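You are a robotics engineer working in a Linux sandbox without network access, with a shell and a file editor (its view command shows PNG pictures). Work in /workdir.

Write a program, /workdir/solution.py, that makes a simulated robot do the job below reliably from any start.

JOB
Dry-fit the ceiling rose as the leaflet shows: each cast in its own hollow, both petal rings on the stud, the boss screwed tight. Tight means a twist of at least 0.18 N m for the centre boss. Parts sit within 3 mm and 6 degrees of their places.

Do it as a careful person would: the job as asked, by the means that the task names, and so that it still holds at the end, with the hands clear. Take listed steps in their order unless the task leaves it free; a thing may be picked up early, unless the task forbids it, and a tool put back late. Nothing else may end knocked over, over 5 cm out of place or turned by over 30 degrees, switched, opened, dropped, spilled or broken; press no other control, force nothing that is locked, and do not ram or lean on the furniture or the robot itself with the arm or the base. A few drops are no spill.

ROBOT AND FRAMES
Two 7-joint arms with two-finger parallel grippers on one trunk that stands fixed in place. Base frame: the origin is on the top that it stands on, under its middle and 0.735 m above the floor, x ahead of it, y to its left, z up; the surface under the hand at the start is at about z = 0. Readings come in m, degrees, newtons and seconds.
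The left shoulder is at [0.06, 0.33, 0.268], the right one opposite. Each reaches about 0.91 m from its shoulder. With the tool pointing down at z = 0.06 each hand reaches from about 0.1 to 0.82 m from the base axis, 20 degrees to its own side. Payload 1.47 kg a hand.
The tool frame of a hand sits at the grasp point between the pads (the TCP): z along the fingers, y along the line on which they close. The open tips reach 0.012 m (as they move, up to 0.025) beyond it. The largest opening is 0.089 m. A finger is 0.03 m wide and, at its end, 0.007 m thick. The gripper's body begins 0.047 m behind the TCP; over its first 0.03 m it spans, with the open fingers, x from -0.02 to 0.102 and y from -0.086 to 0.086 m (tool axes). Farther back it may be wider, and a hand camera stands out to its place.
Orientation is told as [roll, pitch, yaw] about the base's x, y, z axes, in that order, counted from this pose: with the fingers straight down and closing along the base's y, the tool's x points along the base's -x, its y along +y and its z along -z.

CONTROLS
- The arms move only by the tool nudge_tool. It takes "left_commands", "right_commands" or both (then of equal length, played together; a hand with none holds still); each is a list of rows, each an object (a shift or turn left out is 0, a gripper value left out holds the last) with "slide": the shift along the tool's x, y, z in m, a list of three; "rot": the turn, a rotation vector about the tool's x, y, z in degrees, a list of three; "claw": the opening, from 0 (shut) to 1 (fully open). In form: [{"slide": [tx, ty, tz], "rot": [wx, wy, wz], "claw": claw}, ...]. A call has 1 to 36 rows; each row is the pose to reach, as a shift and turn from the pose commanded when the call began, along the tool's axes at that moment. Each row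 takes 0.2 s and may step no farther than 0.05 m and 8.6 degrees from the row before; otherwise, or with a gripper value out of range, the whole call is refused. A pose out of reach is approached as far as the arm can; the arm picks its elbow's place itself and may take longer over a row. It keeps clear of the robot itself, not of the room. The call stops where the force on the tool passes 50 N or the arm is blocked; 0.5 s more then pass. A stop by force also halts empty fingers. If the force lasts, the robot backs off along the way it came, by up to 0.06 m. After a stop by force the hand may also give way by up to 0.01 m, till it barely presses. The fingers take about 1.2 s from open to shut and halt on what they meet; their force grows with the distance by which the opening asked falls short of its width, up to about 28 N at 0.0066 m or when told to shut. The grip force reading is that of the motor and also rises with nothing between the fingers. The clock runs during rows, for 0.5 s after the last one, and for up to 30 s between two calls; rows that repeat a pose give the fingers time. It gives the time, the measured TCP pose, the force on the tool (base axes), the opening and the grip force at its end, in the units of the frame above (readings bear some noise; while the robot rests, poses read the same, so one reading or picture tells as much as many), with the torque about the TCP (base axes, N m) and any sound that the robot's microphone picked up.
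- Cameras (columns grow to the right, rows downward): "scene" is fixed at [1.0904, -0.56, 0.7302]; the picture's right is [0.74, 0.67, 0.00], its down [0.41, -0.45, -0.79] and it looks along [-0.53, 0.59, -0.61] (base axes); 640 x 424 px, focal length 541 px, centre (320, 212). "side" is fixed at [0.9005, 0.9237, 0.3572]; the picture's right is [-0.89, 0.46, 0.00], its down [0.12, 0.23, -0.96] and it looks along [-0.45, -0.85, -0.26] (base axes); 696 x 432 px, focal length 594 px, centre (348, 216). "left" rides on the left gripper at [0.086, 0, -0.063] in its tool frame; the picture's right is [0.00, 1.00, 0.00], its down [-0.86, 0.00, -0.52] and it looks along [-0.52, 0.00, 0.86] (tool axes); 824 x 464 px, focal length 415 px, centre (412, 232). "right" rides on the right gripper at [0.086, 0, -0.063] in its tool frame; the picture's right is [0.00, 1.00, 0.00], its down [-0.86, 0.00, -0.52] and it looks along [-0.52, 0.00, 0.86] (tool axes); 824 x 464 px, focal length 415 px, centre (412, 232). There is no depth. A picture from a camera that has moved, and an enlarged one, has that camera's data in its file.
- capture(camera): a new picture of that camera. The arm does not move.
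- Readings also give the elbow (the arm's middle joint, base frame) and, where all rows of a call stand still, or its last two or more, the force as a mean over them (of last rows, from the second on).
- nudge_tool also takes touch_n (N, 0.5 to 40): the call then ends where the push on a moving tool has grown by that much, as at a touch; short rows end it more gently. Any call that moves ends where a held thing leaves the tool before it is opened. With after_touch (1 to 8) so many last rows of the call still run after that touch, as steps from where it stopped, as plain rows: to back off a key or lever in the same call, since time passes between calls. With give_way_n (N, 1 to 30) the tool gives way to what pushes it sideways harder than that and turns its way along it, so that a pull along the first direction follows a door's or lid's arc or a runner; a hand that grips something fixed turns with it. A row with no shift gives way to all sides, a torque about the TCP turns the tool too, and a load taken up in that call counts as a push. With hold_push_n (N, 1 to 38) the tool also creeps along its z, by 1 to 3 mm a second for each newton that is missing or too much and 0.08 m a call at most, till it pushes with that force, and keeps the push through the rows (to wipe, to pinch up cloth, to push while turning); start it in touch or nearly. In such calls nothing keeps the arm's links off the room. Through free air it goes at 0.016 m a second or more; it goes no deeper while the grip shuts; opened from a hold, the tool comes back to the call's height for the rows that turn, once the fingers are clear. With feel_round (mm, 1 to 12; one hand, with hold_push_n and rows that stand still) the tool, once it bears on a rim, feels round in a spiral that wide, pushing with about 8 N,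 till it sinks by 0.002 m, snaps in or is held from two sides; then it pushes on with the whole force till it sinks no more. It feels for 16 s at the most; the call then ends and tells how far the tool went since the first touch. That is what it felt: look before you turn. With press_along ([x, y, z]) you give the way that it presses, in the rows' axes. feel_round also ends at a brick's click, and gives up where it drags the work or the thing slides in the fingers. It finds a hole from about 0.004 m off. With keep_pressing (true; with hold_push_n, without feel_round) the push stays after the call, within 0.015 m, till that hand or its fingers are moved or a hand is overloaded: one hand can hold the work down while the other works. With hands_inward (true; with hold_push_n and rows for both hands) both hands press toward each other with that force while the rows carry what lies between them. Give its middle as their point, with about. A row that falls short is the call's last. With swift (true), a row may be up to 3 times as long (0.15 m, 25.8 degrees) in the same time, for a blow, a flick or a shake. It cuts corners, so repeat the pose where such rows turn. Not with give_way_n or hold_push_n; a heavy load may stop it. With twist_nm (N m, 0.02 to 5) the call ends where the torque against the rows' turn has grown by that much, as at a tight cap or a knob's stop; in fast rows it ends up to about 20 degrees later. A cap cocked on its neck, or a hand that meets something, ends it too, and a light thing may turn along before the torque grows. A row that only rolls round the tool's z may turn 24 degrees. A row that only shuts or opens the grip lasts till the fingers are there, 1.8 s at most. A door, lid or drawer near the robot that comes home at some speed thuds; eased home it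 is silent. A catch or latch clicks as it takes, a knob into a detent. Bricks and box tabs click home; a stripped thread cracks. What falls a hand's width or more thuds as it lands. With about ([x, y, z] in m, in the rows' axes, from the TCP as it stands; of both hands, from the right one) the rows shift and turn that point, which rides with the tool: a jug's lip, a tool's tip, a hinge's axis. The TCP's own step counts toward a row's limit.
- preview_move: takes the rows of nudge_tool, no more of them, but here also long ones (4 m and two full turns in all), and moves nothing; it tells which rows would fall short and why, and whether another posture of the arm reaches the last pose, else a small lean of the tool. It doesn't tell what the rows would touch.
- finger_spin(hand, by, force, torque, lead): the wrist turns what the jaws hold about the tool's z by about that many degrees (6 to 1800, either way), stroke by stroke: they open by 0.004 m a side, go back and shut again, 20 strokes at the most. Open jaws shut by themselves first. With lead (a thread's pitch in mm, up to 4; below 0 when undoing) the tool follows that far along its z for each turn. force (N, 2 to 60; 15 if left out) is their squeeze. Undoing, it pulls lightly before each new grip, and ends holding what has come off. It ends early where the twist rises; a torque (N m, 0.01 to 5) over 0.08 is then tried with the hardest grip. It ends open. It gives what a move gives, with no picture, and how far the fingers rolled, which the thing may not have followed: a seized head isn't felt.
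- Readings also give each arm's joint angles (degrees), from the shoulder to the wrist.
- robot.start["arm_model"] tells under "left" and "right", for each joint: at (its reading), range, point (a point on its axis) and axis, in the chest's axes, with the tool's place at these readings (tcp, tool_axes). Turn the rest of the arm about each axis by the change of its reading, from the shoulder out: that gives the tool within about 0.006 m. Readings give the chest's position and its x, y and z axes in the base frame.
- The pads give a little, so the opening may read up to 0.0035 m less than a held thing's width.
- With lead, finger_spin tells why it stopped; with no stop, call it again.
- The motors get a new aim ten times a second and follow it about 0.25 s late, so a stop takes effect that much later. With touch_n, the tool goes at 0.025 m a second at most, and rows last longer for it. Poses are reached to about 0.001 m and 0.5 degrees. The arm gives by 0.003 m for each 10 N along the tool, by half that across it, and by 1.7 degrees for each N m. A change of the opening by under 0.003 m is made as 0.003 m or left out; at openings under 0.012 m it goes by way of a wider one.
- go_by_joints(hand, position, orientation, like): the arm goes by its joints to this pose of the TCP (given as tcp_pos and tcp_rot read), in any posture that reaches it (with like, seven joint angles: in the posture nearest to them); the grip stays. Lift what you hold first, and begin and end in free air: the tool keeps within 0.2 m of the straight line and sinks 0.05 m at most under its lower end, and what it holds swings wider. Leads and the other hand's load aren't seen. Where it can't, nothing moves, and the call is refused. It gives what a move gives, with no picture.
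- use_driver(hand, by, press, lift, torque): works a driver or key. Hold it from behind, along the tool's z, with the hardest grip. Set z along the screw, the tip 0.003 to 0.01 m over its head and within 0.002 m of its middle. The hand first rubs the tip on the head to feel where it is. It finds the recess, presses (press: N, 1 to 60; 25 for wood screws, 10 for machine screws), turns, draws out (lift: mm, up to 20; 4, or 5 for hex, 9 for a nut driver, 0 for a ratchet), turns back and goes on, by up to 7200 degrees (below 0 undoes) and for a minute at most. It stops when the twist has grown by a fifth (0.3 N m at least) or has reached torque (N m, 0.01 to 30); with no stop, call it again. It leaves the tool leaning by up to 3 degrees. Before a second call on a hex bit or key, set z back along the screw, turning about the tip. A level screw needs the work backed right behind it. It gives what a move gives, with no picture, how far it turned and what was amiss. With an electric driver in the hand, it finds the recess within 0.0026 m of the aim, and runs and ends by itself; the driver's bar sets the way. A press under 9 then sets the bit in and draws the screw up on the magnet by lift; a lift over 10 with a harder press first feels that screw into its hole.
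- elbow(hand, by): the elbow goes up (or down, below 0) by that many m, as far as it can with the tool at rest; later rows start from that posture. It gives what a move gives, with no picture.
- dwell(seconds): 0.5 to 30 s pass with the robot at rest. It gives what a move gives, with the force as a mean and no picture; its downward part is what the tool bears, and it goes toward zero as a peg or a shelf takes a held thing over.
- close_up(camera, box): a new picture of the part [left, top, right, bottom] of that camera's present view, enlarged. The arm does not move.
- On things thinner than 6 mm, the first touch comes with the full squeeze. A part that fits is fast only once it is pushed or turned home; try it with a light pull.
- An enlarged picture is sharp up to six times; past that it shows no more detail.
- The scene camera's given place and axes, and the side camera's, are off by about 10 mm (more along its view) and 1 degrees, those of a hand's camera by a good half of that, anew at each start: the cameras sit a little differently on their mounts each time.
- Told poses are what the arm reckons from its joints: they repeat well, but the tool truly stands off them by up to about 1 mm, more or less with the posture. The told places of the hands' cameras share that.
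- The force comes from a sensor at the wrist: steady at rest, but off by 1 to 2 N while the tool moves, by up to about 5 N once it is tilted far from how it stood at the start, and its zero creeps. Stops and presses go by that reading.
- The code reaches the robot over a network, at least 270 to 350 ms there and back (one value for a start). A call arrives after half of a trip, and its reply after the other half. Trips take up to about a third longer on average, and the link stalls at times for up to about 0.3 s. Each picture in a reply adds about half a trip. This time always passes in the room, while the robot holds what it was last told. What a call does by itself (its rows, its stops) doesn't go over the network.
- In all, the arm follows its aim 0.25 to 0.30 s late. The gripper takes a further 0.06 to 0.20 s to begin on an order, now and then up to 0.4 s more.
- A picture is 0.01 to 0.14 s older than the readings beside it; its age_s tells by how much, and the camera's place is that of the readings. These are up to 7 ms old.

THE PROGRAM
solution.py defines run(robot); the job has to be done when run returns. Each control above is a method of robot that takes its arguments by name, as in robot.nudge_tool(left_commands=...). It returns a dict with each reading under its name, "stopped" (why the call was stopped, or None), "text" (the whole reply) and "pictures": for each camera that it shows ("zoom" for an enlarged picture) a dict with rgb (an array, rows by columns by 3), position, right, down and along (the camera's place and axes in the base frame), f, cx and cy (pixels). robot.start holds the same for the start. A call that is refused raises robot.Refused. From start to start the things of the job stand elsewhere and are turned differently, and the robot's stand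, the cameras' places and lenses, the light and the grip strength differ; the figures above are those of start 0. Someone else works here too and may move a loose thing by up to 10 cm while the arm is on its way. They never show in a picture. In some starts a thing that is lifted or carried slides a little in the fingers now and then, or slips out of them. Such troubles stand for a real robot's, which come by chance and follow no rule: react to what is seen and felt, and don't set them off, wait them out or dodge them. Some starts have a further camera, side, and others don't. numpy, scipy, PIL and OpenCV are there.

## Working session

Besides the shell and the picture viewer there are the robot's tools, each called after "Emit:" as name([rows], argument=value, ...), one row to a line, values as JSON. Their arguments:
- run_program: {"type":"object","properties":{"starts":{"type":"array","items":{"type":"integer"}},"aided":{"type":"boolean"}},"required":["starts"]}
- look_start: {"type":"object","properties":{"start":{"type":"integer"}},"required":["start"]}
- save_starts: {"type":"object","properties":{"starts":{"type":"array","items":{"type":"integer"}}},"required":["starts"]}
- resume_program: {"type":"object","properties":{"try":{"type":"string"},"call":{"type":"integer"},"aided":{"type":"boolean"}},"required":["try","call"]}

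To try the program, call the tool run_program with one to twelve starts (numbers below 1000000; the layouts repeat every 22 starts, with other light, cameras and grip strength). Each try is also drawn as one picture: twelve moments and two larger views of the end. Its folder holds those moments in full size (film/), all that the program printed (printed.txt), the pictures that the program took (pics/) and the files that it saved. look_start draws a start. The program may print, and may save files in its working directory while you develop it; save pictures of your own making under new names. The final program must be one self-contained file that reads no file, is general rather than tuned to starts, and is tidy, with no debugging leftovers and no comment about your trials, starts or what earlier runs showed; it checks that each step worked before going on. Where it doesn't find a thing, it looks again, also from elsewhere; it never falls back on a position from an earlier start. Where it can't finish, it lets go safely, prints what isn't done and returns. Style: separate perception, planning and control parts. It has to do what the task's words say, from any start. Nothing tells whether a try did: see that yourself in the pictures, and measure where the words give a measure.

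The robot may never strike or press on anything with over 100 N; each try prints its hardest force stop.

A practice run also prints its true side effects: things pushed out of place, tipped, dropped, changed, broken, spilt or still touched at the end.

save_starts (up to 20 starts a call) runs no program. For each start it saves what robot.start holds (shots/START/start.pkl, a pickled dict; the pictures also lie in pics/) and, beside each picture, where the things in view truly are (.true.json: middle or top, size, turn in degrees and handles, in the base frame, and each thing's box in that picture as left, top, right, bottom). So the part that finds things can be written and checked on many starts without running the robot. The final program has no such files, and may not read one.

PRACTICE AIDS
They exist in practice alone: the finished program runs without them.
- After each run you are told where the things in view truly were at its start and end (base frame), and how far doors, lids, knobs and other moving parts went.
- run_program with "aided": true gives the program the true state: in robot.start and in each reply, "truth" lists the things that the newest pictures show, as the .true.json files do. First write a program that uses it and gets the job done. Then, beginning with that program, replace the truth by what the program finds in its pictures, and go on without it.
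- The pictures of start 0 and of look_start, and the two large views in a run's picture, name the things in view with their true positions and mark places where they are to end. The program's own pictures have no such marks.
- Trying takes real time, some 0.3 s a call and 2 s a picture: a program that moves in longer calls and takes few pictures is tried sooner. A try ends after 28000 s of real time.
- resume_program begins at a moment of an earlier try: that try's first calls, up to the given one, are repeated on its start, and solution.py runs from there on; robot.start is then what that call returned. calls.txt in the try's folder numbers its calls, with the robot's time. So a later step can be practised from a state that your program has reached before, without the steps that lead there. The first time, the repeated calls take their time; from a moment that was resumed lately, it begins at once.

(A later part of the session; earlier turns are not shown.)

Emit:
run_program(starts=[63,64,1102,2204,3305,4406,5507,66008,77009,880011,990013,440])

```text
start 63: the program ran to its end; ended at 1046 s after 458 calls; force stops 0; side effects: none; picture: runs/039_start63/film.png
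truly, at the start (base frame, m): broad leaf cast middle [0.6, 0.165, 0.019], turned -177.0 degrees; slim leaf cast middle [0.6, 0.302, 0.019], turned 177.0 degrees; flower cast middle [0.353, -0.487, 0.019], turned 48.0 degrees; beaded border cast middle [0.674, -0.359, 0.019], turned 176.0 degrees; broad leaf cast middle [0.6, 0.24, 0.019], turned 176.0 degrees; slim leaf cast middle [0.287, 0.388, 0.011], turned 93.0 degrees; flower cast middle [0.605, -0.471, 0.019], turned -71.0 degrees; beaded border cast middle [0.547, -0.335, 0.019], turned 179.0 degrees; broad leaf cast middle [0.49, 0.165, 0.019], turned 178.0 degrees; slim leaf cast middle [0.5, 0.302, 0.019], turned -176.0 degrees; flower cast middle [0.335, -0.35, 0.019], turned 111.0 degrees; beaded border cast middle [0.478, -0.408, 0.019], turned -168.0 degrees; broad leaf cast middle [0.49, 0.24, 0.019], turned -175.0 degrees; slim leaf cast middle [0.326, 0.245, 0.019], turned -51.0 degrees; flower cast middle [0.386, -0.369, 0.019], turned 158.0 degrees; beaded border cast middle [0.432, -0.251, 0.019], turned -93.0 degrees
truly, at the end (base frame, m): broad leaf cast middle [0.49, 0.017, 0.031], turned 90.0 degrees; slim leaf cast middle [0.542, -0.008, 0.031], turned 46.0 degrees; flower cast middle [0.397, 0.033, 0.031], turned -45.0 degrees; beaded border cast middle [0.365, -0.061, 0.031], turned 180.0 degrees; broad leaf cast middle [0.567, -0.06, 0.031], turned 0.0 degrees; slim leaf cast middle [0.438, -0.112, 0.031], turned -135.0 degrees; flower cast middle [0.582, 0.033, 0.031], turned -136.0 degrees; beaded border cast middle [0.615, -0.06, 0.031], turned 0.0 degrees; broad leaf cast middle [0.491, -0.136, 0.031], turned -90.0 degrees; slim leaf cast middle [0.438, -0.008, 0.031],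 turned 135.0 degrees; flower cast middle [0.398, -0.152, 0.031], turned 165.0 degrees; beaded border cast middle [0.49, 0.066, 0.031], turned 90.0 degrees; broad leaf cast middle [0.414, -0.06, 0.031], turned -180.0 degrees; slim leaf cast middle [0.542, -0.111, 0.031], turned -45.0 degrees; flower cast middle [0.583, -0.152, 0.031], turned 137.0 degrees; beaded border cast middle [0.491, -0.185, 0.031], turned -90.0 degrees
Hitch: the broad leaf was not between the fingers
Done: the rose is fitted and the boss is tight.

start 64: the program ran to its end; ended at 914 s after 410 calls; force stops 0; side effects: none; picture: runs/039_start64/film.png
truly, at the start (base frame, m): broad leaf cast middle [0.449, 0.046, 0.019], turned -132.0 degrees; slim leaf cast middle [0.352, 0.143, 0.019], turned -138.0 degrees; flower cast middle [0.87, -0.443, 0.019], turned 161.0 degrees; beaded border cast middle [0.813, -0.297, 0.019], turned -133.0 degrees; broad leaf cast middle [0.396, 0.099, 0.019], turned -139.0 degrees; slim leaf cast middle [0.332, 0.226, 0.019], turned 52.0 degrees; flower cast middle [0.668, -0.556, 0.019], turned -77.0 degrees; beaded border cast middle [0.765, -0.345, 0.019], turned -136.0 degrees; broad leaf cast middle [0.385, -0.032, 0.019], turned 34.0 degrees; slim leaf cast middle [0.281, 0.072, 0.019], turned -131.0 degrees; flower cast middle [0.743, -0.524, 0.019], turned -20.0 degrees; beaded border cast middle [0.717, -0.393, 0.019], turned -134.0 degrees; broad leaf cast middle [0.318, 0.021, 0.019], turned -130.0 degrees; slim leaf cast middle [0.136, -0.024, 0.019], turned 1.0 degrees; flower cast middle [0.741, -0.604, 0.019], turned 5.0 degrees; beaded border cast middle [0.669, -0.441, 0.019], turned -137.0 degrees
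truly, at the end (base frame, m): broad leaf cast middle [0.477, -0.136, 0.031], turned 135.0 degrees; slim leaf cast middle [0.53, -0.264, 0.031], turned -90.0 degrees; flower cast middle [0.4, -0.191, 0.031], turned -60.0 degrees; beaded border cast middle [0.62, -0.103, 0.031], turned 44.0 degrees; broad leaf cast middle [0.476, -0.245, 0.031], turned -135.0 degrees; slim leaf cast middle [0.603, -0.191, 0.031], turned 1.0 degrees; flower cast middle [0.661, -0.191, 0.031], turned -60.0 degrees; beaded border cast middle [0.442, -0.28, 0.031], turned -135.0 degrees; broad leaf cast middle [0.585, -0.138, 0.031], turned 45.0 degrees; slim leaf cast middle [0.457, -0.19, 0.031], turned 180.0 degrees; flower cast middle [0.531, -0.322, 0.031], turned 151.0 degrees; beaded border cast middle [0.443, -0.102, 0.031], turned 135.0 degrees; broad leaf cast middle [0.585, -0.245, 0.031], turned -45.0 degrees; slim leaf cast middle [0.531, -0.119, 0.031], turned 90.0 degrees; flower cast middle [0.531, -0.06, 0.031], turned 150.0 degrees; beaded border cast middle [0.619, -0.28, 0.031], turned -45.0 degrees
Done: the rose is fitted and the boss is tight.

start 1102: the program ran to its end; ended at 916 s after 409 calls; force stops 0; side effects: none; picture: runs/039_start1102/film.png
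truly, at the start (base frame, m): broad leaf cast middle [0.6, 0.165, 0.019], turned -177.0 degrees; slim leaf cast middle [0.6, 0.302, 0.019], turned 177.0 degrees; flower cast middle [0.482, -0.403, 0.019], turned 37.0 degrees; beaded border cast middle [0.633, -0.307, 0.019], turned 175.0 degrees; broad leaf cast middle [0.598, 0.251, 0.019], turned 177.0 degrees; slim leaf cast middle [0.674, 0.347, 0.019], turned -72.0 degrees; flower cast middle [0.334, -0.41, 0.019], turned 176.0 degrees; beaded border cast middle [0.547, -0.335, 0.019], turned 179.0 degrees; broad leaf cast middle [0.485, 0.151, 0.019], turned 55.0 degrees; slim leaf cast middle [0.5, 0.302, 0.019], turned -176.0 degrees; flower cast middle [0.482, -0.483, 0.019], turned -103.0 degrees; beaded border cast middle [0.337, -0.479, 0.019], turned -91.0 degrees; broad leaf cast middle [0.49, 0.24, 0.019], turned -175.0 degrees; slim leaf cast middle [0.41, 0.343, 0.019], turned -34.0 degrees; flower cast middle [0.34, -0.276, 0.019], turned 67.0 degrees; beaded border cast middle [0.411, -0.335, 0.019], turned 178.0 degrees
truly, at the end (base frame, m): broad leaf cast middle [0.414, -0.06, 0.031], turned -180.0 degrees; slim leaf cast middle [0.438, -0.008, 0.031], turned 135.0 degrees; flower cast middle [0.583, 0.034, 0.031], turned 45.0 degrees; beaded border cast middle [0.49, 0.065, 0.031], turned 90.0 degrees; broad leaf cast middle [0.49, -0.136, 0.031], turned -90.0 degrees; slim leaf cast middle [0.542, -0.11, 0.031], turned -45.0 degrees; flower cast middle [0.583, -0.152, 0.031], turned -105.0 degrees; beaded border cast middle [0.615, -0.059, 0.031], turned 0.0 degrees; broad leaf cast middle [0.567, -0.059, 0.031], turned -1.0 degrees; slim leaf cast middle [0.541, -0.008, 0.031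], turned 45.0 degrees; flower cast middle [0.398, 0.033, 0.031], turned -105.0 degrees; beaded border cast middle [0.49, -0.185, 0.031], turned -90.0 degrees; broad leaf cast middle [0.49, 0.017, 0.031], turned 90.0 degrees; slim leaf cast middle [0.439, -0.111, 0.031], turned -135.0 degrees; flower cast middle [0.398, -0.152, 0.031], turned 108.0 degrees; beaded border cast middle [0.365, -0.06, 0.031], turned 180.0 degrees
Done: the rose is fitted and the boss is tight.

start 2204: the program ran to its end; ended at 999 s after 466 calls; force stops 0; side effects: none; picture: runs/039_start2204/film.png
truly, at the start (base frame, m): broad leaf cast middle [0.6, 0.065, 0.019], turned -177.0 degrees; slim leaf cast middle [0.6, 0.202, 0.019], turned 177.0 degrees; flower cast middle [0.555, -0.457, 0.019], turned -152.0 degrees; beaded border cast middle [0.615, -0.434, 0.019], turned -178.0 degrees; broad leaf cast middle [0.6, 0.14, 0.019], turned 176.0 degrees; slim leaf cast middle [0.6, 0.255, 0.019], turned -178.0 degrees; flower cast middle [0.353, -0.606, 0.019], turned -112.0 degrees; beaded border cast middle [0.539, -0.59, 0.019], turned -1.0 degrees; broad leaf cast middle [0.49, 0.065, 0.019], turned 178.0 degrees; slim leaf cast middle [0.508, 0.194, 0.019], turned 3.0 degrees; flower cast middle [0.365, -0.362, 0.019], turned -129.0 degrees; beaded border cast middle [0.479, -0.435, 0.019], turned -179.0 degrees; broad leaf cast middle [0.49, 0.14, 0.019], turned -175.0 degrees; slim leaf cast middle [0.544, 0.252, 0.019], turned 85.0 degrees; flower cast middle [0.479, -0.607, 0.019], turned 27.0 degrees; beaded border cast middle [0.33, -0.456, 0.019], turned 127.0 degrees
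truly, at the end (base frame, m): broad leaf cast middle [0.491, -0.234, 0.031], turned -90.0 degrees; slim leaf cast middle [0.439, -0.107, 0.031], turned 135.0 degrees; flower cast middle [0.398, -0.066, 0.031], turned -45.0 degrees; beaded border cast middle [0.491, -0.284, 0.031], turned -90.0 degrees; broad leaf cast middle [0.414, -0.159, 0.031], turned -180.0 degrees; slim leaf cast middle [0.439, -0.211, 0.031], turned -135.0 degrees; flower cast middle [0.583, -0.252, 0.031], turned 17.0 degrees; beaded border cast middle [0.616, -0.159, 0.031], turned 0.0 degrees; broad leaf cast middle [0.491, -0.083, 0.031], turned 90.0 degrees; slim leaf cast middle [0.542, -0.108, 0.031], turned 45.0 degrees; flower cast middle [0.398, -0.253, 0.031], turned -135.0 degrees; beaded border cast middle [0.49, -0.034, 0.031], turned 90.0 degrees; broad leaf cast middle [0.567, -0.159, 0.031], turned 0.0 degrees; slim leaf cast middle [0.543, -0.21, 0.031], turned -45.0 degrees; flower cast middle [0.583, -0.066, 0.031], turned 105.0 degrees; beaded border cast middle [0.365, -0.16, 0.031], turned 180.0 degrees
A flower does not sit true.
Hitch: the flower would not go home
Done: the rose is fitted and the boss is tight.

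start 3305: the program ran to its end; ended at 892 s after 401 calls; force stops 0; side effects: none; picture: runs/039_start3305/film.png
truly, at the start (base frame, m): broad leaf cast middle [0.6, 0.165, 0.019], turned -177.0 degrees; slim leaf cast middle [0.571, 0.302, 0.019], turned -15.0 degrees; flower cast middle [0.338, -0.419, 0.019], turned 76.0 degrees; beaded border cast middle [0.626, -0.391, 0.019], turned 8.0 degrees; broad leaf cast middle [0.6, 0.24, 0.019], turned 176.0 degrees; slim leaf cast middle [0.578, 0.365, 0.019], turned 54.0 degrees; flower cast middle [0.559, -0.509, 0.019], turned 8.0 degrees; beaded border cast middle [0.547, -0.335, 0.019], turned 179.0 degrees; broad leaf cast middle [0.49, 0.165, 0.019], turned 178.0 degrees; slim leaf cast middle [0.5, 0.302, 0.019], turned -176.0 degrees; flower cast middle [0.425, -0.263, 0.019], turned -141.0 degrees; beaded border cast middle [0.479, -0.335, 0.019], turned -179.0 degrees; broad leaf cast middle [0.49, 0.24, 0.019], turned -175.0 degrees; slim leaf cast middle [0.673, 0.328, 0.019], turned -70.0 degrees; flower cast middle [0.329, -0.517, 0.016], turned 12.0 degrees; beaded border cast middle [0.344, -0.336, 0.019], turned -102.0 degrees
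truly, at the end (base frame, m): broad leaf cast middle [0.49, -0.135, 0.031], turned -90.0 degrees; slim leaf cast middle [0.542, -0.008, 0.031], turned 45.0 degrees; flower cast middle [0.398, -0.152, 0.031], turned 45.0 degrees; beaded border cast middle [0.489, 0.066, 0.031], turned 90.0 degrees; broad leaf cast middle [0.49, 0.017, 0.031], turned 90.0 degrees; slim leaf cast middle [0.542, -0.111, 0.031], turned -46.0 degrees; flower cast middle [0.582, 0.034, 0.031], turned 105.0 degrees; beaded border cast middle [0.49, -0.185, 0.031], turned -90.0 degrees; broad leaf cast middle [0.567, -0.059, 0.031], turned 0.0 degrees; slim leaf cast middle [0.439, -0.008, 0.031], turned 135.0 degrees; flower cast middle [0.583, -0.152, 0.031], turned -105.0 degrees; beaded border cast middle [0.365, -0.058, 0.031], turned 180.0 degrees; broad leaf cast middle [0.414, -0.06, 0.031], turned -180.0 degrees; slim leaf cast middle [0.438, -0.111, 0.031], turned -135.0 degrees; flower cast middle [0.397, 0.033, 0.031], turned -165.0 degrees; beaded border cast middle [0.616, -0.06, 0.031], turned 0.0 degrees
Done: the rose is fitted and the boss is tight.

start 4406: the program ran to its end; ended at 1163 s after 531 calls; force stops 0; side effects: none; picture: runs/039_start4406/film.png
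truly, at the start (base frame, m): broad leaf cast middle [0.449, 0.046, 0.019], turned -132.0 degrees; slim leaf cast middle [0.352, 0.143, 0.019], turned -138.0 degrees; flower cast middle [0.919, -0.318, 0.019], turned 127.0 degrees; beaded border cast middle [0.813, -0.297, 0.019], turned -133.0 degrees; broad leaf cast middle [0.396, 0.099, 0.019], turned -139.0 degrees; slim leaf cast middle [0.339, 0.238, 0.019], turned 138.0 degrees; flower cast middle [0.569, -0.458, 0.019], turned 44.0 degrees; beaded border cast middle [0.765, -0.345, 0.019], turned -136.0 degrees; broad leaf cast middle [0.363, -0.049, 0.019], turned 165.0 degrees; slim leaf cast middle [0.281, 0.072, 0.019], turned -131.0 degrees; flower cast middle [0.651, -0.349, 0.019], turned 81.0 degrees; beaded border cast middle [0.925, -0.417, 0.019], turned 136.0 degrees; broad leaf cast middle [0.318, 0.021, 0.019], turned -130.0 degrees; slim leaf cast middle [0.116, -0.039, 0.01], turned 126.0 degrees; flower cast middle [0.786, -0.557, 0.019], turned -74.0 degrees; beaded border cast middle [0.648, -0.542, 0.019], turned 32.0 degrees
truly, at the end (base frame, m): broad leaf cast middle [0.585, -0.245, 0.031], turned -45.0 degrees; slim leaf cast middle [0.531, -0.118, 0.031], turned 90.0 degrees; flower cast middle [0.399, -0.19, 0.031], turned 63.0 degrees; beaded border cast middle [0.442, -0.279, 0.031], turned -136.0 degrees; broad leaf cast middle [0.476, -0.136, 0.031], turned 135.0 degrees; slim leaf cast middle [0.603, -0.191, 0.031], turned 0.0 degrees; flower cast middle [0.53, -0.323, 0.031], turned 31.0 degrees; beaded border cast middle [0.62, -0.102, 0.031], turned 45.0 degrees; broad leaf cast middle [0.584, -0.138, 0.031], turned 45.0 degrees; slim leaf cast middle [0.456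, -0.19, 0.031], turned 180.0 degrees; flower cast middle [0.529, -0.06, 0.031], turned 148.0 degrees; beaded border cast middle [0.442, -0.103, 0.031], turned 135.0 degrees; broad leaf cast middle [0.476, -0.245, 0.031], turned -135.0 degrees; slim leaf cast middle [0.53, -0.264, 0.031], turned -90.0 degrees; flower cast middle [0.661, -0.192, 0.031], turned 3.0 degrees; beaded border cast middle [0.619, -0.278, 0.031], turned -45.0 degrees
Hitch: the slim leaf was not between the fingers
Hitch: the beaded border would not go home
Done: the rose is fitted and the boss is tight.

start 5507: the program ran to its end; ended at 881 s after 406 calls; force stops 0; side effects: none; picture: runs/039_start5507/film.png
truly, at the start (base frame, m): broad leaf cast middle [0.598, 0.148, 0.019], turned 152.0 degrees; slim leaf cast middle [0.6, 0.302, 0.019], turned 177.0 degrees; flower cast middle [0.607, -0.488, 0.019], turned 145.0 degrees; beaded border cast middle [0.615, -0.335, 0.019], turned -178.0 degrees; broad leaf cast middle [0.6, 0.24, 0.019], turned 176.0 degrees; slim leaf cast middle [0.672, 0.325, 0.019], turned 9.0 degrees; flower cast middle [0.309, -0.317, 0.015], turned -53.0 degrees; beaded border cast middle [0.547, -0.335, 0.019], turned 179.0 degrees; broad leaf cast middle [0.49, 0.165, 0.019], turned 178.0 degrees; slim leaf cast middle [0.51, 0.294, 0.019], turned -168.0 degrees; flower cast middle [0.432, -0.464, 0.019], turned -31.0 degrees; beaded border cast middle [0.479, -0.335, 0.019], turned -179.0 degrees; broad leaf cast middle [0.49, 0.24, 0.019], turned -175.0 degrees; slim leaf cast middle [0.421, 0.389, 0.019], turned 163.0 degrees; flower cast middle [0.329, -0.248, 0.019], turned 55.0 degrees; beaded border cast middle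 [0.362, -0.395, 0.019], turned -81.0 degrees
truly, at the end (base frame, m): broad leaf cast middle [0.567, -0.061, 0.031], turned 0.0 degrees; slim leaf cast middle [0.438, -0.112, 0.031], turned -135.0 degrees; flower cast middle [0.582, -0.153, 0.031], turned 136.0 degrees; beaded border cast middle [0.364, -0.059, 0.031], turned 180.0 degrees; broad leaf cast middle [0.491, 0.016, 0.031], turned 90.0 degrees; slim leaf cast middle [0.542, -0.009, 0.031], turned 45.0 degrees; flower cast middle [0.397, 0.032, 0.031], turned -104.0 degrees; beaded border cast middle [0.616, -0.061, 0.031], turned -1.0 degrees; broad leaf cast middle [0.414, -0.06, 0.031], turned -180.0 degrees; slim leaf cast middle [0.541, -0.113, 0.031], turned -45.0 degrees; flower cast middle [0.398, -0.152, 0.031], turned -74.0 degrees; beaded border cast middle [0.489, -0.185, 0.031], turned -91.0 degrees; broad leaf cast middle [0.49, -0.137, 0.031], turned -90.0 degrees; slim leaf cast middle [0.439, -0.008, 0.031], turned 135.0 degrees; flower cast middle [0.583, 0.032, 0.031], turned 102.0 degrees; beaded border cast middle [0.491, 0.065, 0.031], turned 90.0 degrees
Hitch: the broad leaf was not between the fingers
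Done: the rose is fitted and the boss is tight.

start 66008: the program ran to its end; ended at 926 s after 431 calls; force stops 0; side effects: none; picture: runs/039_start66008/film.png
truly, at the start (base frame, m): broad leaf cast middle [0.6, 0.215, 0.019], turned -177.0 degrees; slim leaf cast middle [0.6, 0.352, 0.019], turned 177.0 degrees; flower cast middle [0.557, -0.21, 0.019], turned -110.0 degrees; beaded border cast middle [0.628, -0.403, 0.019], turned 162.0 degrees; broad leaf cast middle [0.6, 0.29, 0.019], turned 176.0 degrees; slim leaf cast middle [0.3, 0.332, 0.01], turned 76.0 degrees; flower cast middle [0.477, -0.433, 0.019], turned -125.0 degrees; beaded border cast middle [0.331, -0.363, 0.019], turned -14.0 degrees; broad leaf cast middle [0.49, 0.215, 0.019], turned 178.0 degrees; slim leaf cast middle [0.5, 0.352, 0.019], turned -176.0 degrees; flower cast middle [0.535, -0.267, 0.019], turned -67.0 degrees; beaded border cast middle [0.479, -0.285, 0.019], turned -179.0 degrees; broad leaf cast middle [0.49, 0.29, 0.019], turned -175.0 degrees; slim leaf cast middle [0.35, 0.449, 0.017], turned 99.0 degrees; flower cast middle [0.543, -0.351, 0.019], turned -40.0 degrees; beaded border cast middle [0.411, -0.285, 0.019], turned 178.0 degrees
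truly, at the end (base frame, m): broad leaf cast middle [0.414, -0.01, 0.031], turned -180.0 degrees; slim leaf cast middle [0.439, 0.042, 0.031], turned 135.0 degrees; flower cast middle [0.583, -0.102, 0.031], turned -106.0 degrees; beaded border cast middle [0.49, -0.134, 0.031], turned -90.0 degrees; broad leaf cast middle [0.567, -0.01, 0.031], turned 0.0 degrees; slim leaf cast middle [0.542, -0.062, 0.031], turned -45.0 degrees; flower cast middle [0.583, 0.082, 0.031], turned 45.0 degrees; beaded border cast middle [0.615, -0.009, 0.031], turned 0.0 degrees; broad leaf cast middle [0.491, 0.067, 0.031], turned 90.0 degrees; slim leaf cast middle [0.543, 0.042, 0.031], turned 45.0 degrees; flower cast middle [0.398, -0.102, 0.031], turned -70.0 degrees; beaded border cast middle [0.366, -0.009, 0.031], turned 180.0 degrees; broad leaf cast middle [0.49, -0.086, 0.031], turned -90.0 degrees; slim leaf cast middle [0.439, -0.061, 0.031], turned -135.0 degrees; flower cast middle [0.398, 0.083, 0.031], turned 135.0 degrees; beaded border cast middle [0.49, 0.116, 0.031], turned 90.0 degrees
Hitch: the broad leaf was not between the fingers
Done: the rose is fitted and the boss is tight.

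start 77009: the program ran to its end; ended at 971 s after 422 calls; force stops 0; side effects: none; picture: runs/039_start77009/film.png
truly, at the start (base frame, m): broad leaf cast middle [0.6, 0.065, 0.019], turned -177.0 degrees; slim leaf cast middle [0.6, 0.202, 0.019], turned 177.0 degrees; flower cast middle [0.669, -0.574, 0.019], turned -145.0 degrees; beaded border cast middle [0.641, -0.409, 0.019], turned 3.0 degrees; broad leaf cast middle [0.6, 0.14, 0.019], turned 176.0 degrees; slim leaf cast middle [0.644, 0.252, 0.019], turned -150.0 degrees; flower cast middle [0.461, -0.618, 0.016], turned 125.0 degrees; beaded border cast middle [0.311, -0.536, 0.016], turned 7.0 degrees; broad leaf cast middle [0.49, 0.065, 0.019], turned 178.0 degrees; slim leaf cast middle [0.5, 0.202, 0.019], turned -176.0 degrees; flower cast middle [0.539, -0.477, 0.019], turned 39.0 degrees; beaded border cast middle [0.479, -0.435, 0.019], turned -179.0 degrees; broad leaf cast middle [0.49, 0.14, 0.019], turned -175.0 degrees; slim leaf cast middle [0.446, 0.223, 0.019], turned 96.0 degrees; flower cast middle [0.451, -0.558, 0.019], turned -41.0 degrees; beaded border cast middle [0.411, -0.435, 0.019], turned 178.0 degrees
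truly, at the end (base frame, m): broad leaf cast middle [0.414, -0.16, 0.031], turned -180.0 degrees; slim leaf cast middle [0.439, -0.108, 0.031], turned 135.0 degrees; flower cast middle [0.398, -0.068, 0.031], turned 15.0 degrees; beaded border cast middle [0.615, -0.161, 0.031], turned 0.0 degrees; broad leaf cast middle [0.567, -0.16, 0.031], turned 0.0 degrees; slim leaf cast middle [0.542, -0.212, 0.031], turned -45.0 degrees; flower cast middle [0.583, -0.253, 0.031], turned 135.0 degrees; beaded border cast middle [0.49, -0.034, 0.031], turned 90.0 degrees; broad leaf cast middle [0.491, -0.084, 0.031], turned 90.0 degrees; slim leaf cast middle [0.439, -0.212, 0.031], turned -135.0 degrees; flower cast middle [0.583, -0.067, 0.031], turned 44.0 degrees; beaded border cast middle [0.365, -0.16, 0.031], turned 180.0 degrees; broad leaf cast middle [0.49, -0.236, 0.031], turned -90.0 degrees; slim leaf cast middle [0.543, -0.109, 0.031], turned 45.0 degrees; flower cast middle [0.398, -0.253, 0.031], turned -72.0 degrees; beaded border cast middle [0.489, -0.285, 0.031], turned -90.0 degrees
Hitch: the beaded border would not go home
Done: the rose is fitted and the boss is tight.

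start 880011: the program ran to its end; ended at 1068 s after 487 calls; force stops 0; side effects: none; picture: runs/039_start880011/film.png
truly, at the start (base frame, m): broad leaf cast middle [0.444, 0.021, 0.019], turned -37.0 degrees; slim leaf cast middle [0.352, 0.143, 0.019], turned -138.0 degrees; flower cast middle [0.925, -0.325, 0.019], turned 170.0 degrees; beaded border cast middle [0.813, -0.268, 0.019], turned -166.0 degrees; broad leaf cast middle [0.404, 0.105, 0.019], turned -143.0 degrees; slim leaf cast middle [0.278, 0.243, 0.011], turned -114.0 degrees; flower cast middle [0.884, -0.409, 0.019], turned -105.0 degrees; beaded border cast middle [0.765, -0.345, 0.019], turned -136.0 degrees; broad leaf cast middle [0.371, -0.032, 0.019], turned -137.0 degrees; slim leaf cast middle [0.281, 0.072, 0.019], turned -131.0 degrees; flower cast middle [0.869, -0.473, 0.019], turned 52.0 degrees; beaded border cast middle [0.717, -0.393, 0.019], turned -134.0 degrees; broad leaf cast middle [0.318, 0.021, 0.019], turned -130.0 degrees; slim leaf cast middle [0.494, 0.109, 0.019], turned 138.0 degrees; flower cast middle [0.641, -0.449, 0.019], turned -44.0 degrees; beaded border cast middle [0.647, -0.559, 0.016], turned -132.0 degrees
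truly, at the end (base frame, m): broad leaf cast middle [0.584, -0.137, 0.031], turned 45.0 degrees; slim leaf cast middle [0.458, -0.19, 0.031], turned 180.0 degrees; flower cast middle [0.399, -0.19, 0.031], turned 59.0 degrees; beaded border cast middle [0.618, -0.102, 0.031], turned 45.0 degrees; broad leaf cast middle [0.477, -0.244, 0.031], turned -133.0 degrees; slim leaf cast middle [0.531, -0.263, 0.031], turned -90.0 degrees; flower cast middle [0.53, -0.059, 0.031], turned -150.0 degrees; beaded border cast middle [0.619, -0.279, 0.031], turned -45.0 degrees; broad leaf cast middle [0.477, -0.136, 0.031], turned 135.0 degrees; slim leaf cast middle [0.53, -0.117, 0.031], turned 90.0 degrees; flower cast middle [0.531, -0.322, 0.031], turned -30.0 degrees; beaded border cast middle [0.442, -0.102, 0.031], turned 135.0 degrees; broad leaf cast middle [0.584, -0.244, 0.031], turned -45.0 degrees; slim leaf cast middle [0.603, -0.19, 0.031], turned 0.0 degrees; flower cast middle [0.662, -0.19, 0.031], turned -58.0 degrees; beaded border cast middle [0.442, -0.279, 0.031], turned -135.0 degrees
Hitch: the beaded border would not go home
Done: the rose is fitted and the boss is tight.

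start 990013: the program ran to its end; ended at 931 s after 410 calls; force stops 0; side effects: none; picture: runs/039_start990013/film.png
truly, at the start (base frame, m): broad leaf cast middle [0.6, 0.165, 0.019], turned -177.0 degrees; slim leaf cast middle [0.576, 0.301, 0.019], turned -33.0 degrees; flower cast middle [0.594, -0.497, 0.019], turned 107.0 degrees; beaded border cast middle [0.612, -0.386, 0.019], turned -12.0 degrees; broad leaf cast middle [0.6, 0.24, 0.019], turned 176.0 degrees; slim leaf cast middle [0.671, 0.37, 0.019], turned -99.0 degrees; flower cast middle [0.488, -0.494, 0.019], turned 130.0 degrees; beaded border cast middle [0.547, -0.335, 0.019], turned 179.0 degrees; broad leaf cast middle [0.49, 0.165, 0.019], turned 178.0 degrees; slim leaf cast middle [0.5, 0.302, 0.019], turned -176.0 degrees; flower cast middle [0.333, -0.471, 0.019], turned 125.0 degrees; beaded border cast middle [0.489, -0.36, 0.019], turned -175.0 degrees; broad leaf cast middle [0.49, 0.24, 0.019], turned -175.0 degrees; slim leaf cast middle [0.422, 0.363, 0.019], turned -59.0 degrees; flower cast middle [0.409, -0.485, 0.019], turned 13.0 degrees; beaded border cast middle [0.354, -0.377, 0.019], turned -114.0 degrees
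truly, at the end (base frame, m): broad leaf cast middle [0.491, 0.016, 0.031], turned 90.0 degrees; slim leaf cast middle [0.439, -0.112, 0.031], turned -135.0 degrees; flower cast middle [0.583, -0.153, 0.031], turned 135.0 degrees; beaded border cast middle [0.615, -0.059, 0.031], turned 0.0 degrees; broad leaf cast middle [0.567, -0.061, 0.031], turned 1.0 degrees; slim leaf cast middle [0.439, -0.009, 0.031], turned 135.0 degrees; flower cast middle [0.583, 0.033, 0.031], turned -135.0 degrees; beaded border cast middle [0.489, -0.185, 0.031], turned -90.0 degrees; broad leaf cast middle [0.414, -0.061, 0.031], turned -180.0 degrees; slim leaf cast middle [0.543, -0.111, 0.031], turned -46.0 degrees; flower cast middle [0.398, -0.152, 0.031], turned 45.0 degrees; beaded border cast middle [0.49, 0.065, 0.031], turned 90.0 degrees; broad leaf cast middle [0.49, -0.136, 0.031], turned -90.0 degrees; slim leaf cast middle [0.542, -0.009, 0.031], turned 45.0 degrees; flower cast middle [0.398, 0.033, 0.031], turned 16.0 degrees; beaded border cast middle [0.365, -0.06, 0.031], turned -180.0 degrees
Done: the rose is fitted and the boss is tight.

start 440: the program ran to its end; ended at 983 s after 438 calls; force stops 0; side effects: none; picture: runs/039_start440/film.png
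truly, at the start (base frame, m): broad leaf cast middle [0.6, 0.265, 0.019], turned -177.0 degrees; slim leaf cast middle [0.6, 0.402, 0.019], turned 177.0 degrees; flower cast middle [0.687, -0.177, 0.016], turned 166.0 degrees; beaded border cast middle [0.615, -0.234, 0.019], turned -178.0 degrees; broad leaf cast middle [0.6, 0.34, 0.019], turned 176.0 degrees; slim leaf cast middle [0.301, 0.421, 0.01], turned 97.0 degrees; flower cast middle [0.426, -0.334, 0.019], turned -93.0 degrees; beaded border cast middle [0.547, -0.235, 0.019], turned 179.0 degrees; broad leaf cast middle [0.49, 0.265, 0.019], turned 178.0 degrees; slim leaf cast middle [0.5, 0.402, 0.019], turned -176.0 degrees; flower cast middle [0.352, -0.322, 0.019], turned 99.0 degrees; beaded border cast middle [0.489, -0.33, 0.019], turned 175.0 degrees; broad leaf cast middle [0.49, 0.34, 0.019], turned -175.0 degrees; slim leaf cast middle [0.666, 0.266, 0.019], turned -102.0 degrees; flower cast middle [0.43, -0.394, 0.019], turned -76.0 degrees; beaded border cast middle [0.386, -0.166, 0.019], turned -100.0 degrees
truly, at the end (base frame, m): broad leaf cast middle [0.49, 0.116, 0.031], turned 90.0 degrees; slim leaf cast middle [0.438, 0.091, 0.031], turned 135.0 degrees; flower cast middle [0.582, 0.132, 0.031], turned 164.0 degrees; beaded border cast middle [0.49, 0.165, 0.031], turned 90.0 degrees; broad leaf cast middle [0.414, 0.04, 0.031], turned -180.0 degrees; slim leaf cast middle [0.439, -0.013, 0.031], turned -135.0 degrees; flower cast middle [0.398, 0.132, 0.031], turned 74.0 degrees; beaded border cast middle [0.365, 0.039, 0.031], turned 180.0 degrees; broad leaf cast middle [0.567, 0.039, 0.031], turned 0.0 degrees; slim leaf cast middle [0.543, 0.091, 0.031], turned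 45.0 degrees; flower cast middle [0.398, -0.053, 0.031], turned 45.0 degrees; beaded border cast middle [0.491, -0.086, 0.031], turned -90.0 degrees; broad leaf cast middle [0.49, -0.037, 0.031], turned -90.0 degrees; slim leaf cast middle [0.542, -0.012, 0.031], turned -45.0 degrees; flower cast middle [0.583, -0.053, 0.031], turned -45.0 degrees; beaded border cast middle [0.616, 0.038, 0.031], turned 0.0 degrees
Done: the rose is fitted and the boss is tight.
```

```bash
cd /workdir && ls -d runs/039_* && wc -l solution.py && md5sum solution.py && ls runs/039_start63
```

```text
runs/039_start1102
runs/039_start2204
runs/039_start3305
runs/039_start440
runs/039_start4406
runs/039_start5507
runs/039_start63
runs/039_start64
runs/039_start66008
runs/039_start77009
runs/039_start880011
runs/039_start990013
2595 solution.py
930de8033222a1b0c5832135fef78156  solution.py
calls.txt
film
film.png
pics
printed.txt
solution.py
```

View /workdir/runs/039_start63/film.png

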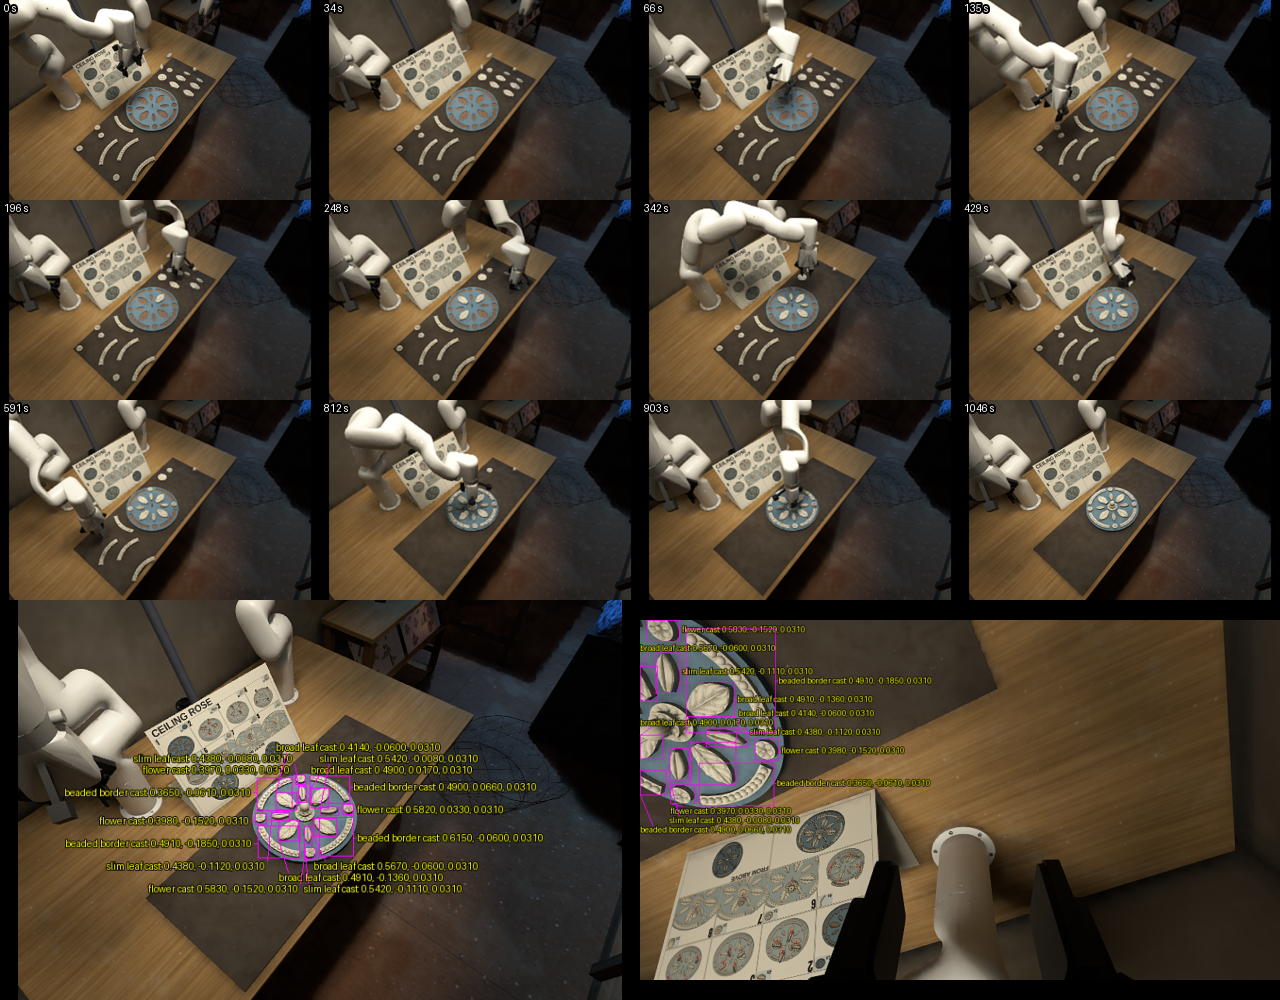

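```bash
cd /workdir && for d in runs/039_*; do echo "== $d"; cmp $d/solution.py solution.py && echo same; cat $d/printed.txt; ls $d/pics | grep png | tail -3; ls $d/film | tail -2; done
```

```text
== runs/039_start1102
same
Done: the rose is fitted and the boss is tight.
454_left.png
456_left.png
458_left.png
10_795s.png
11_916s.png
== runs/039_start2204
same
A flower does not sit true.
Hitch: the flower would not go home
Done: the rose is fitted and the boss is tight.
512_left.png
514_left.png
516_left.png
10_855s.png
11_999s.png
== runs/039_start3305
same
Done: the rose is fitted and the boss is tight.
444_left.png
446_left.png
449_left.png
10_842s.png
11_892s.png
== runs/039_start440
same
Done: the rose is fitted and the boss is tight.
483_left.png
485_left.png
487_left.png
10_857s.png
11_983s.png
== runs/039_start4406
same
Hitch: the slim leaf was not between the fingers
Hitch: the beaded border would not go home
Done: the rose is fitted and the boss is tight.
581_left.png
584_left.png
586_left.png
10_1038s.png
11_1163s.png
== runs/039_start5507
same
Hitch: the broad leaf was not between the fingers
Done: the rose is fitted and the boss is tight.
449_left.png
451_left.png
453_left.png
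10_808s.png
11_881s.png
== runs/039_start63
same
Hitch: the broad leaf was not between the fingers
Done: the rose is fitted and the boss is tight.
504_left.png
506_left.png
508_left.png
10_903s.png
11_1046s.png
== runs/039_start64
same
Done: the rose is fitted and the boss is tight.
452_left.png
454_left.png
456_left.png
10_865s.png
11_914s.png
== runs/039_start66008
same
Hitch: the broad leaf was not between the fingers
Done: the rose is fitted and the boss is tight.
476_left.png
478_left.png
480_left.png
10_801s.png
11_926s.png
== runs/039_start77009
same
Hitch: the beaded border would not go home
Done: the rose is fitted and the boss is tight.
467_left.png
469_left.png
471_left.png
10_857s.png
11_971s.png
== runs/039_start880011
same
Hitch: the beaded border would not go home
Done: the rose is fitted and the boss is tight.
534_left.png
536_left.png
538_left.png
10_918s.png
11_1068s.png
== runs/039_start990013
same
Done: the rose is fitted and the boss is tight.
453_left.png
455_left.png
457_left.png
10_881s.png
11_931s.png
```

```bash
cd /workdir && tail -25 runs/039_start63/calls.txt | cut -c1-220
```

```text
433 951.5 s finger_spin
434 953.8 s nudge_tool
435 954.9 s nudge_tool
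436 963.7 s finger_spin
437 966.0 s nudge_tool
438 967.2 s nudge_tool
439 976.0 s finger_spin
440 978.2 s nudge_tool
441 979.3 s nudge_tool
442 988.1 s finger_spin
443 990.4 s nudge_tool
444 991.5 s nudge_tool
445 1000.3 s finger_spin
446 1002.6 s nudge_tool
447 1003.8 s nudge_tool
448 1027.8 s finger_spin
449 1029.4 s nudge_tool
450 1029.8 s capture
451 1032.0 s go_by_joints
452 1032.3 s capture
453 1035.3 s go_by_joints
454 1035.6 s capture
455 1040.7 s go_by_joints
456 1041.0 s capture
457 1045.7 s go_by_joints
```

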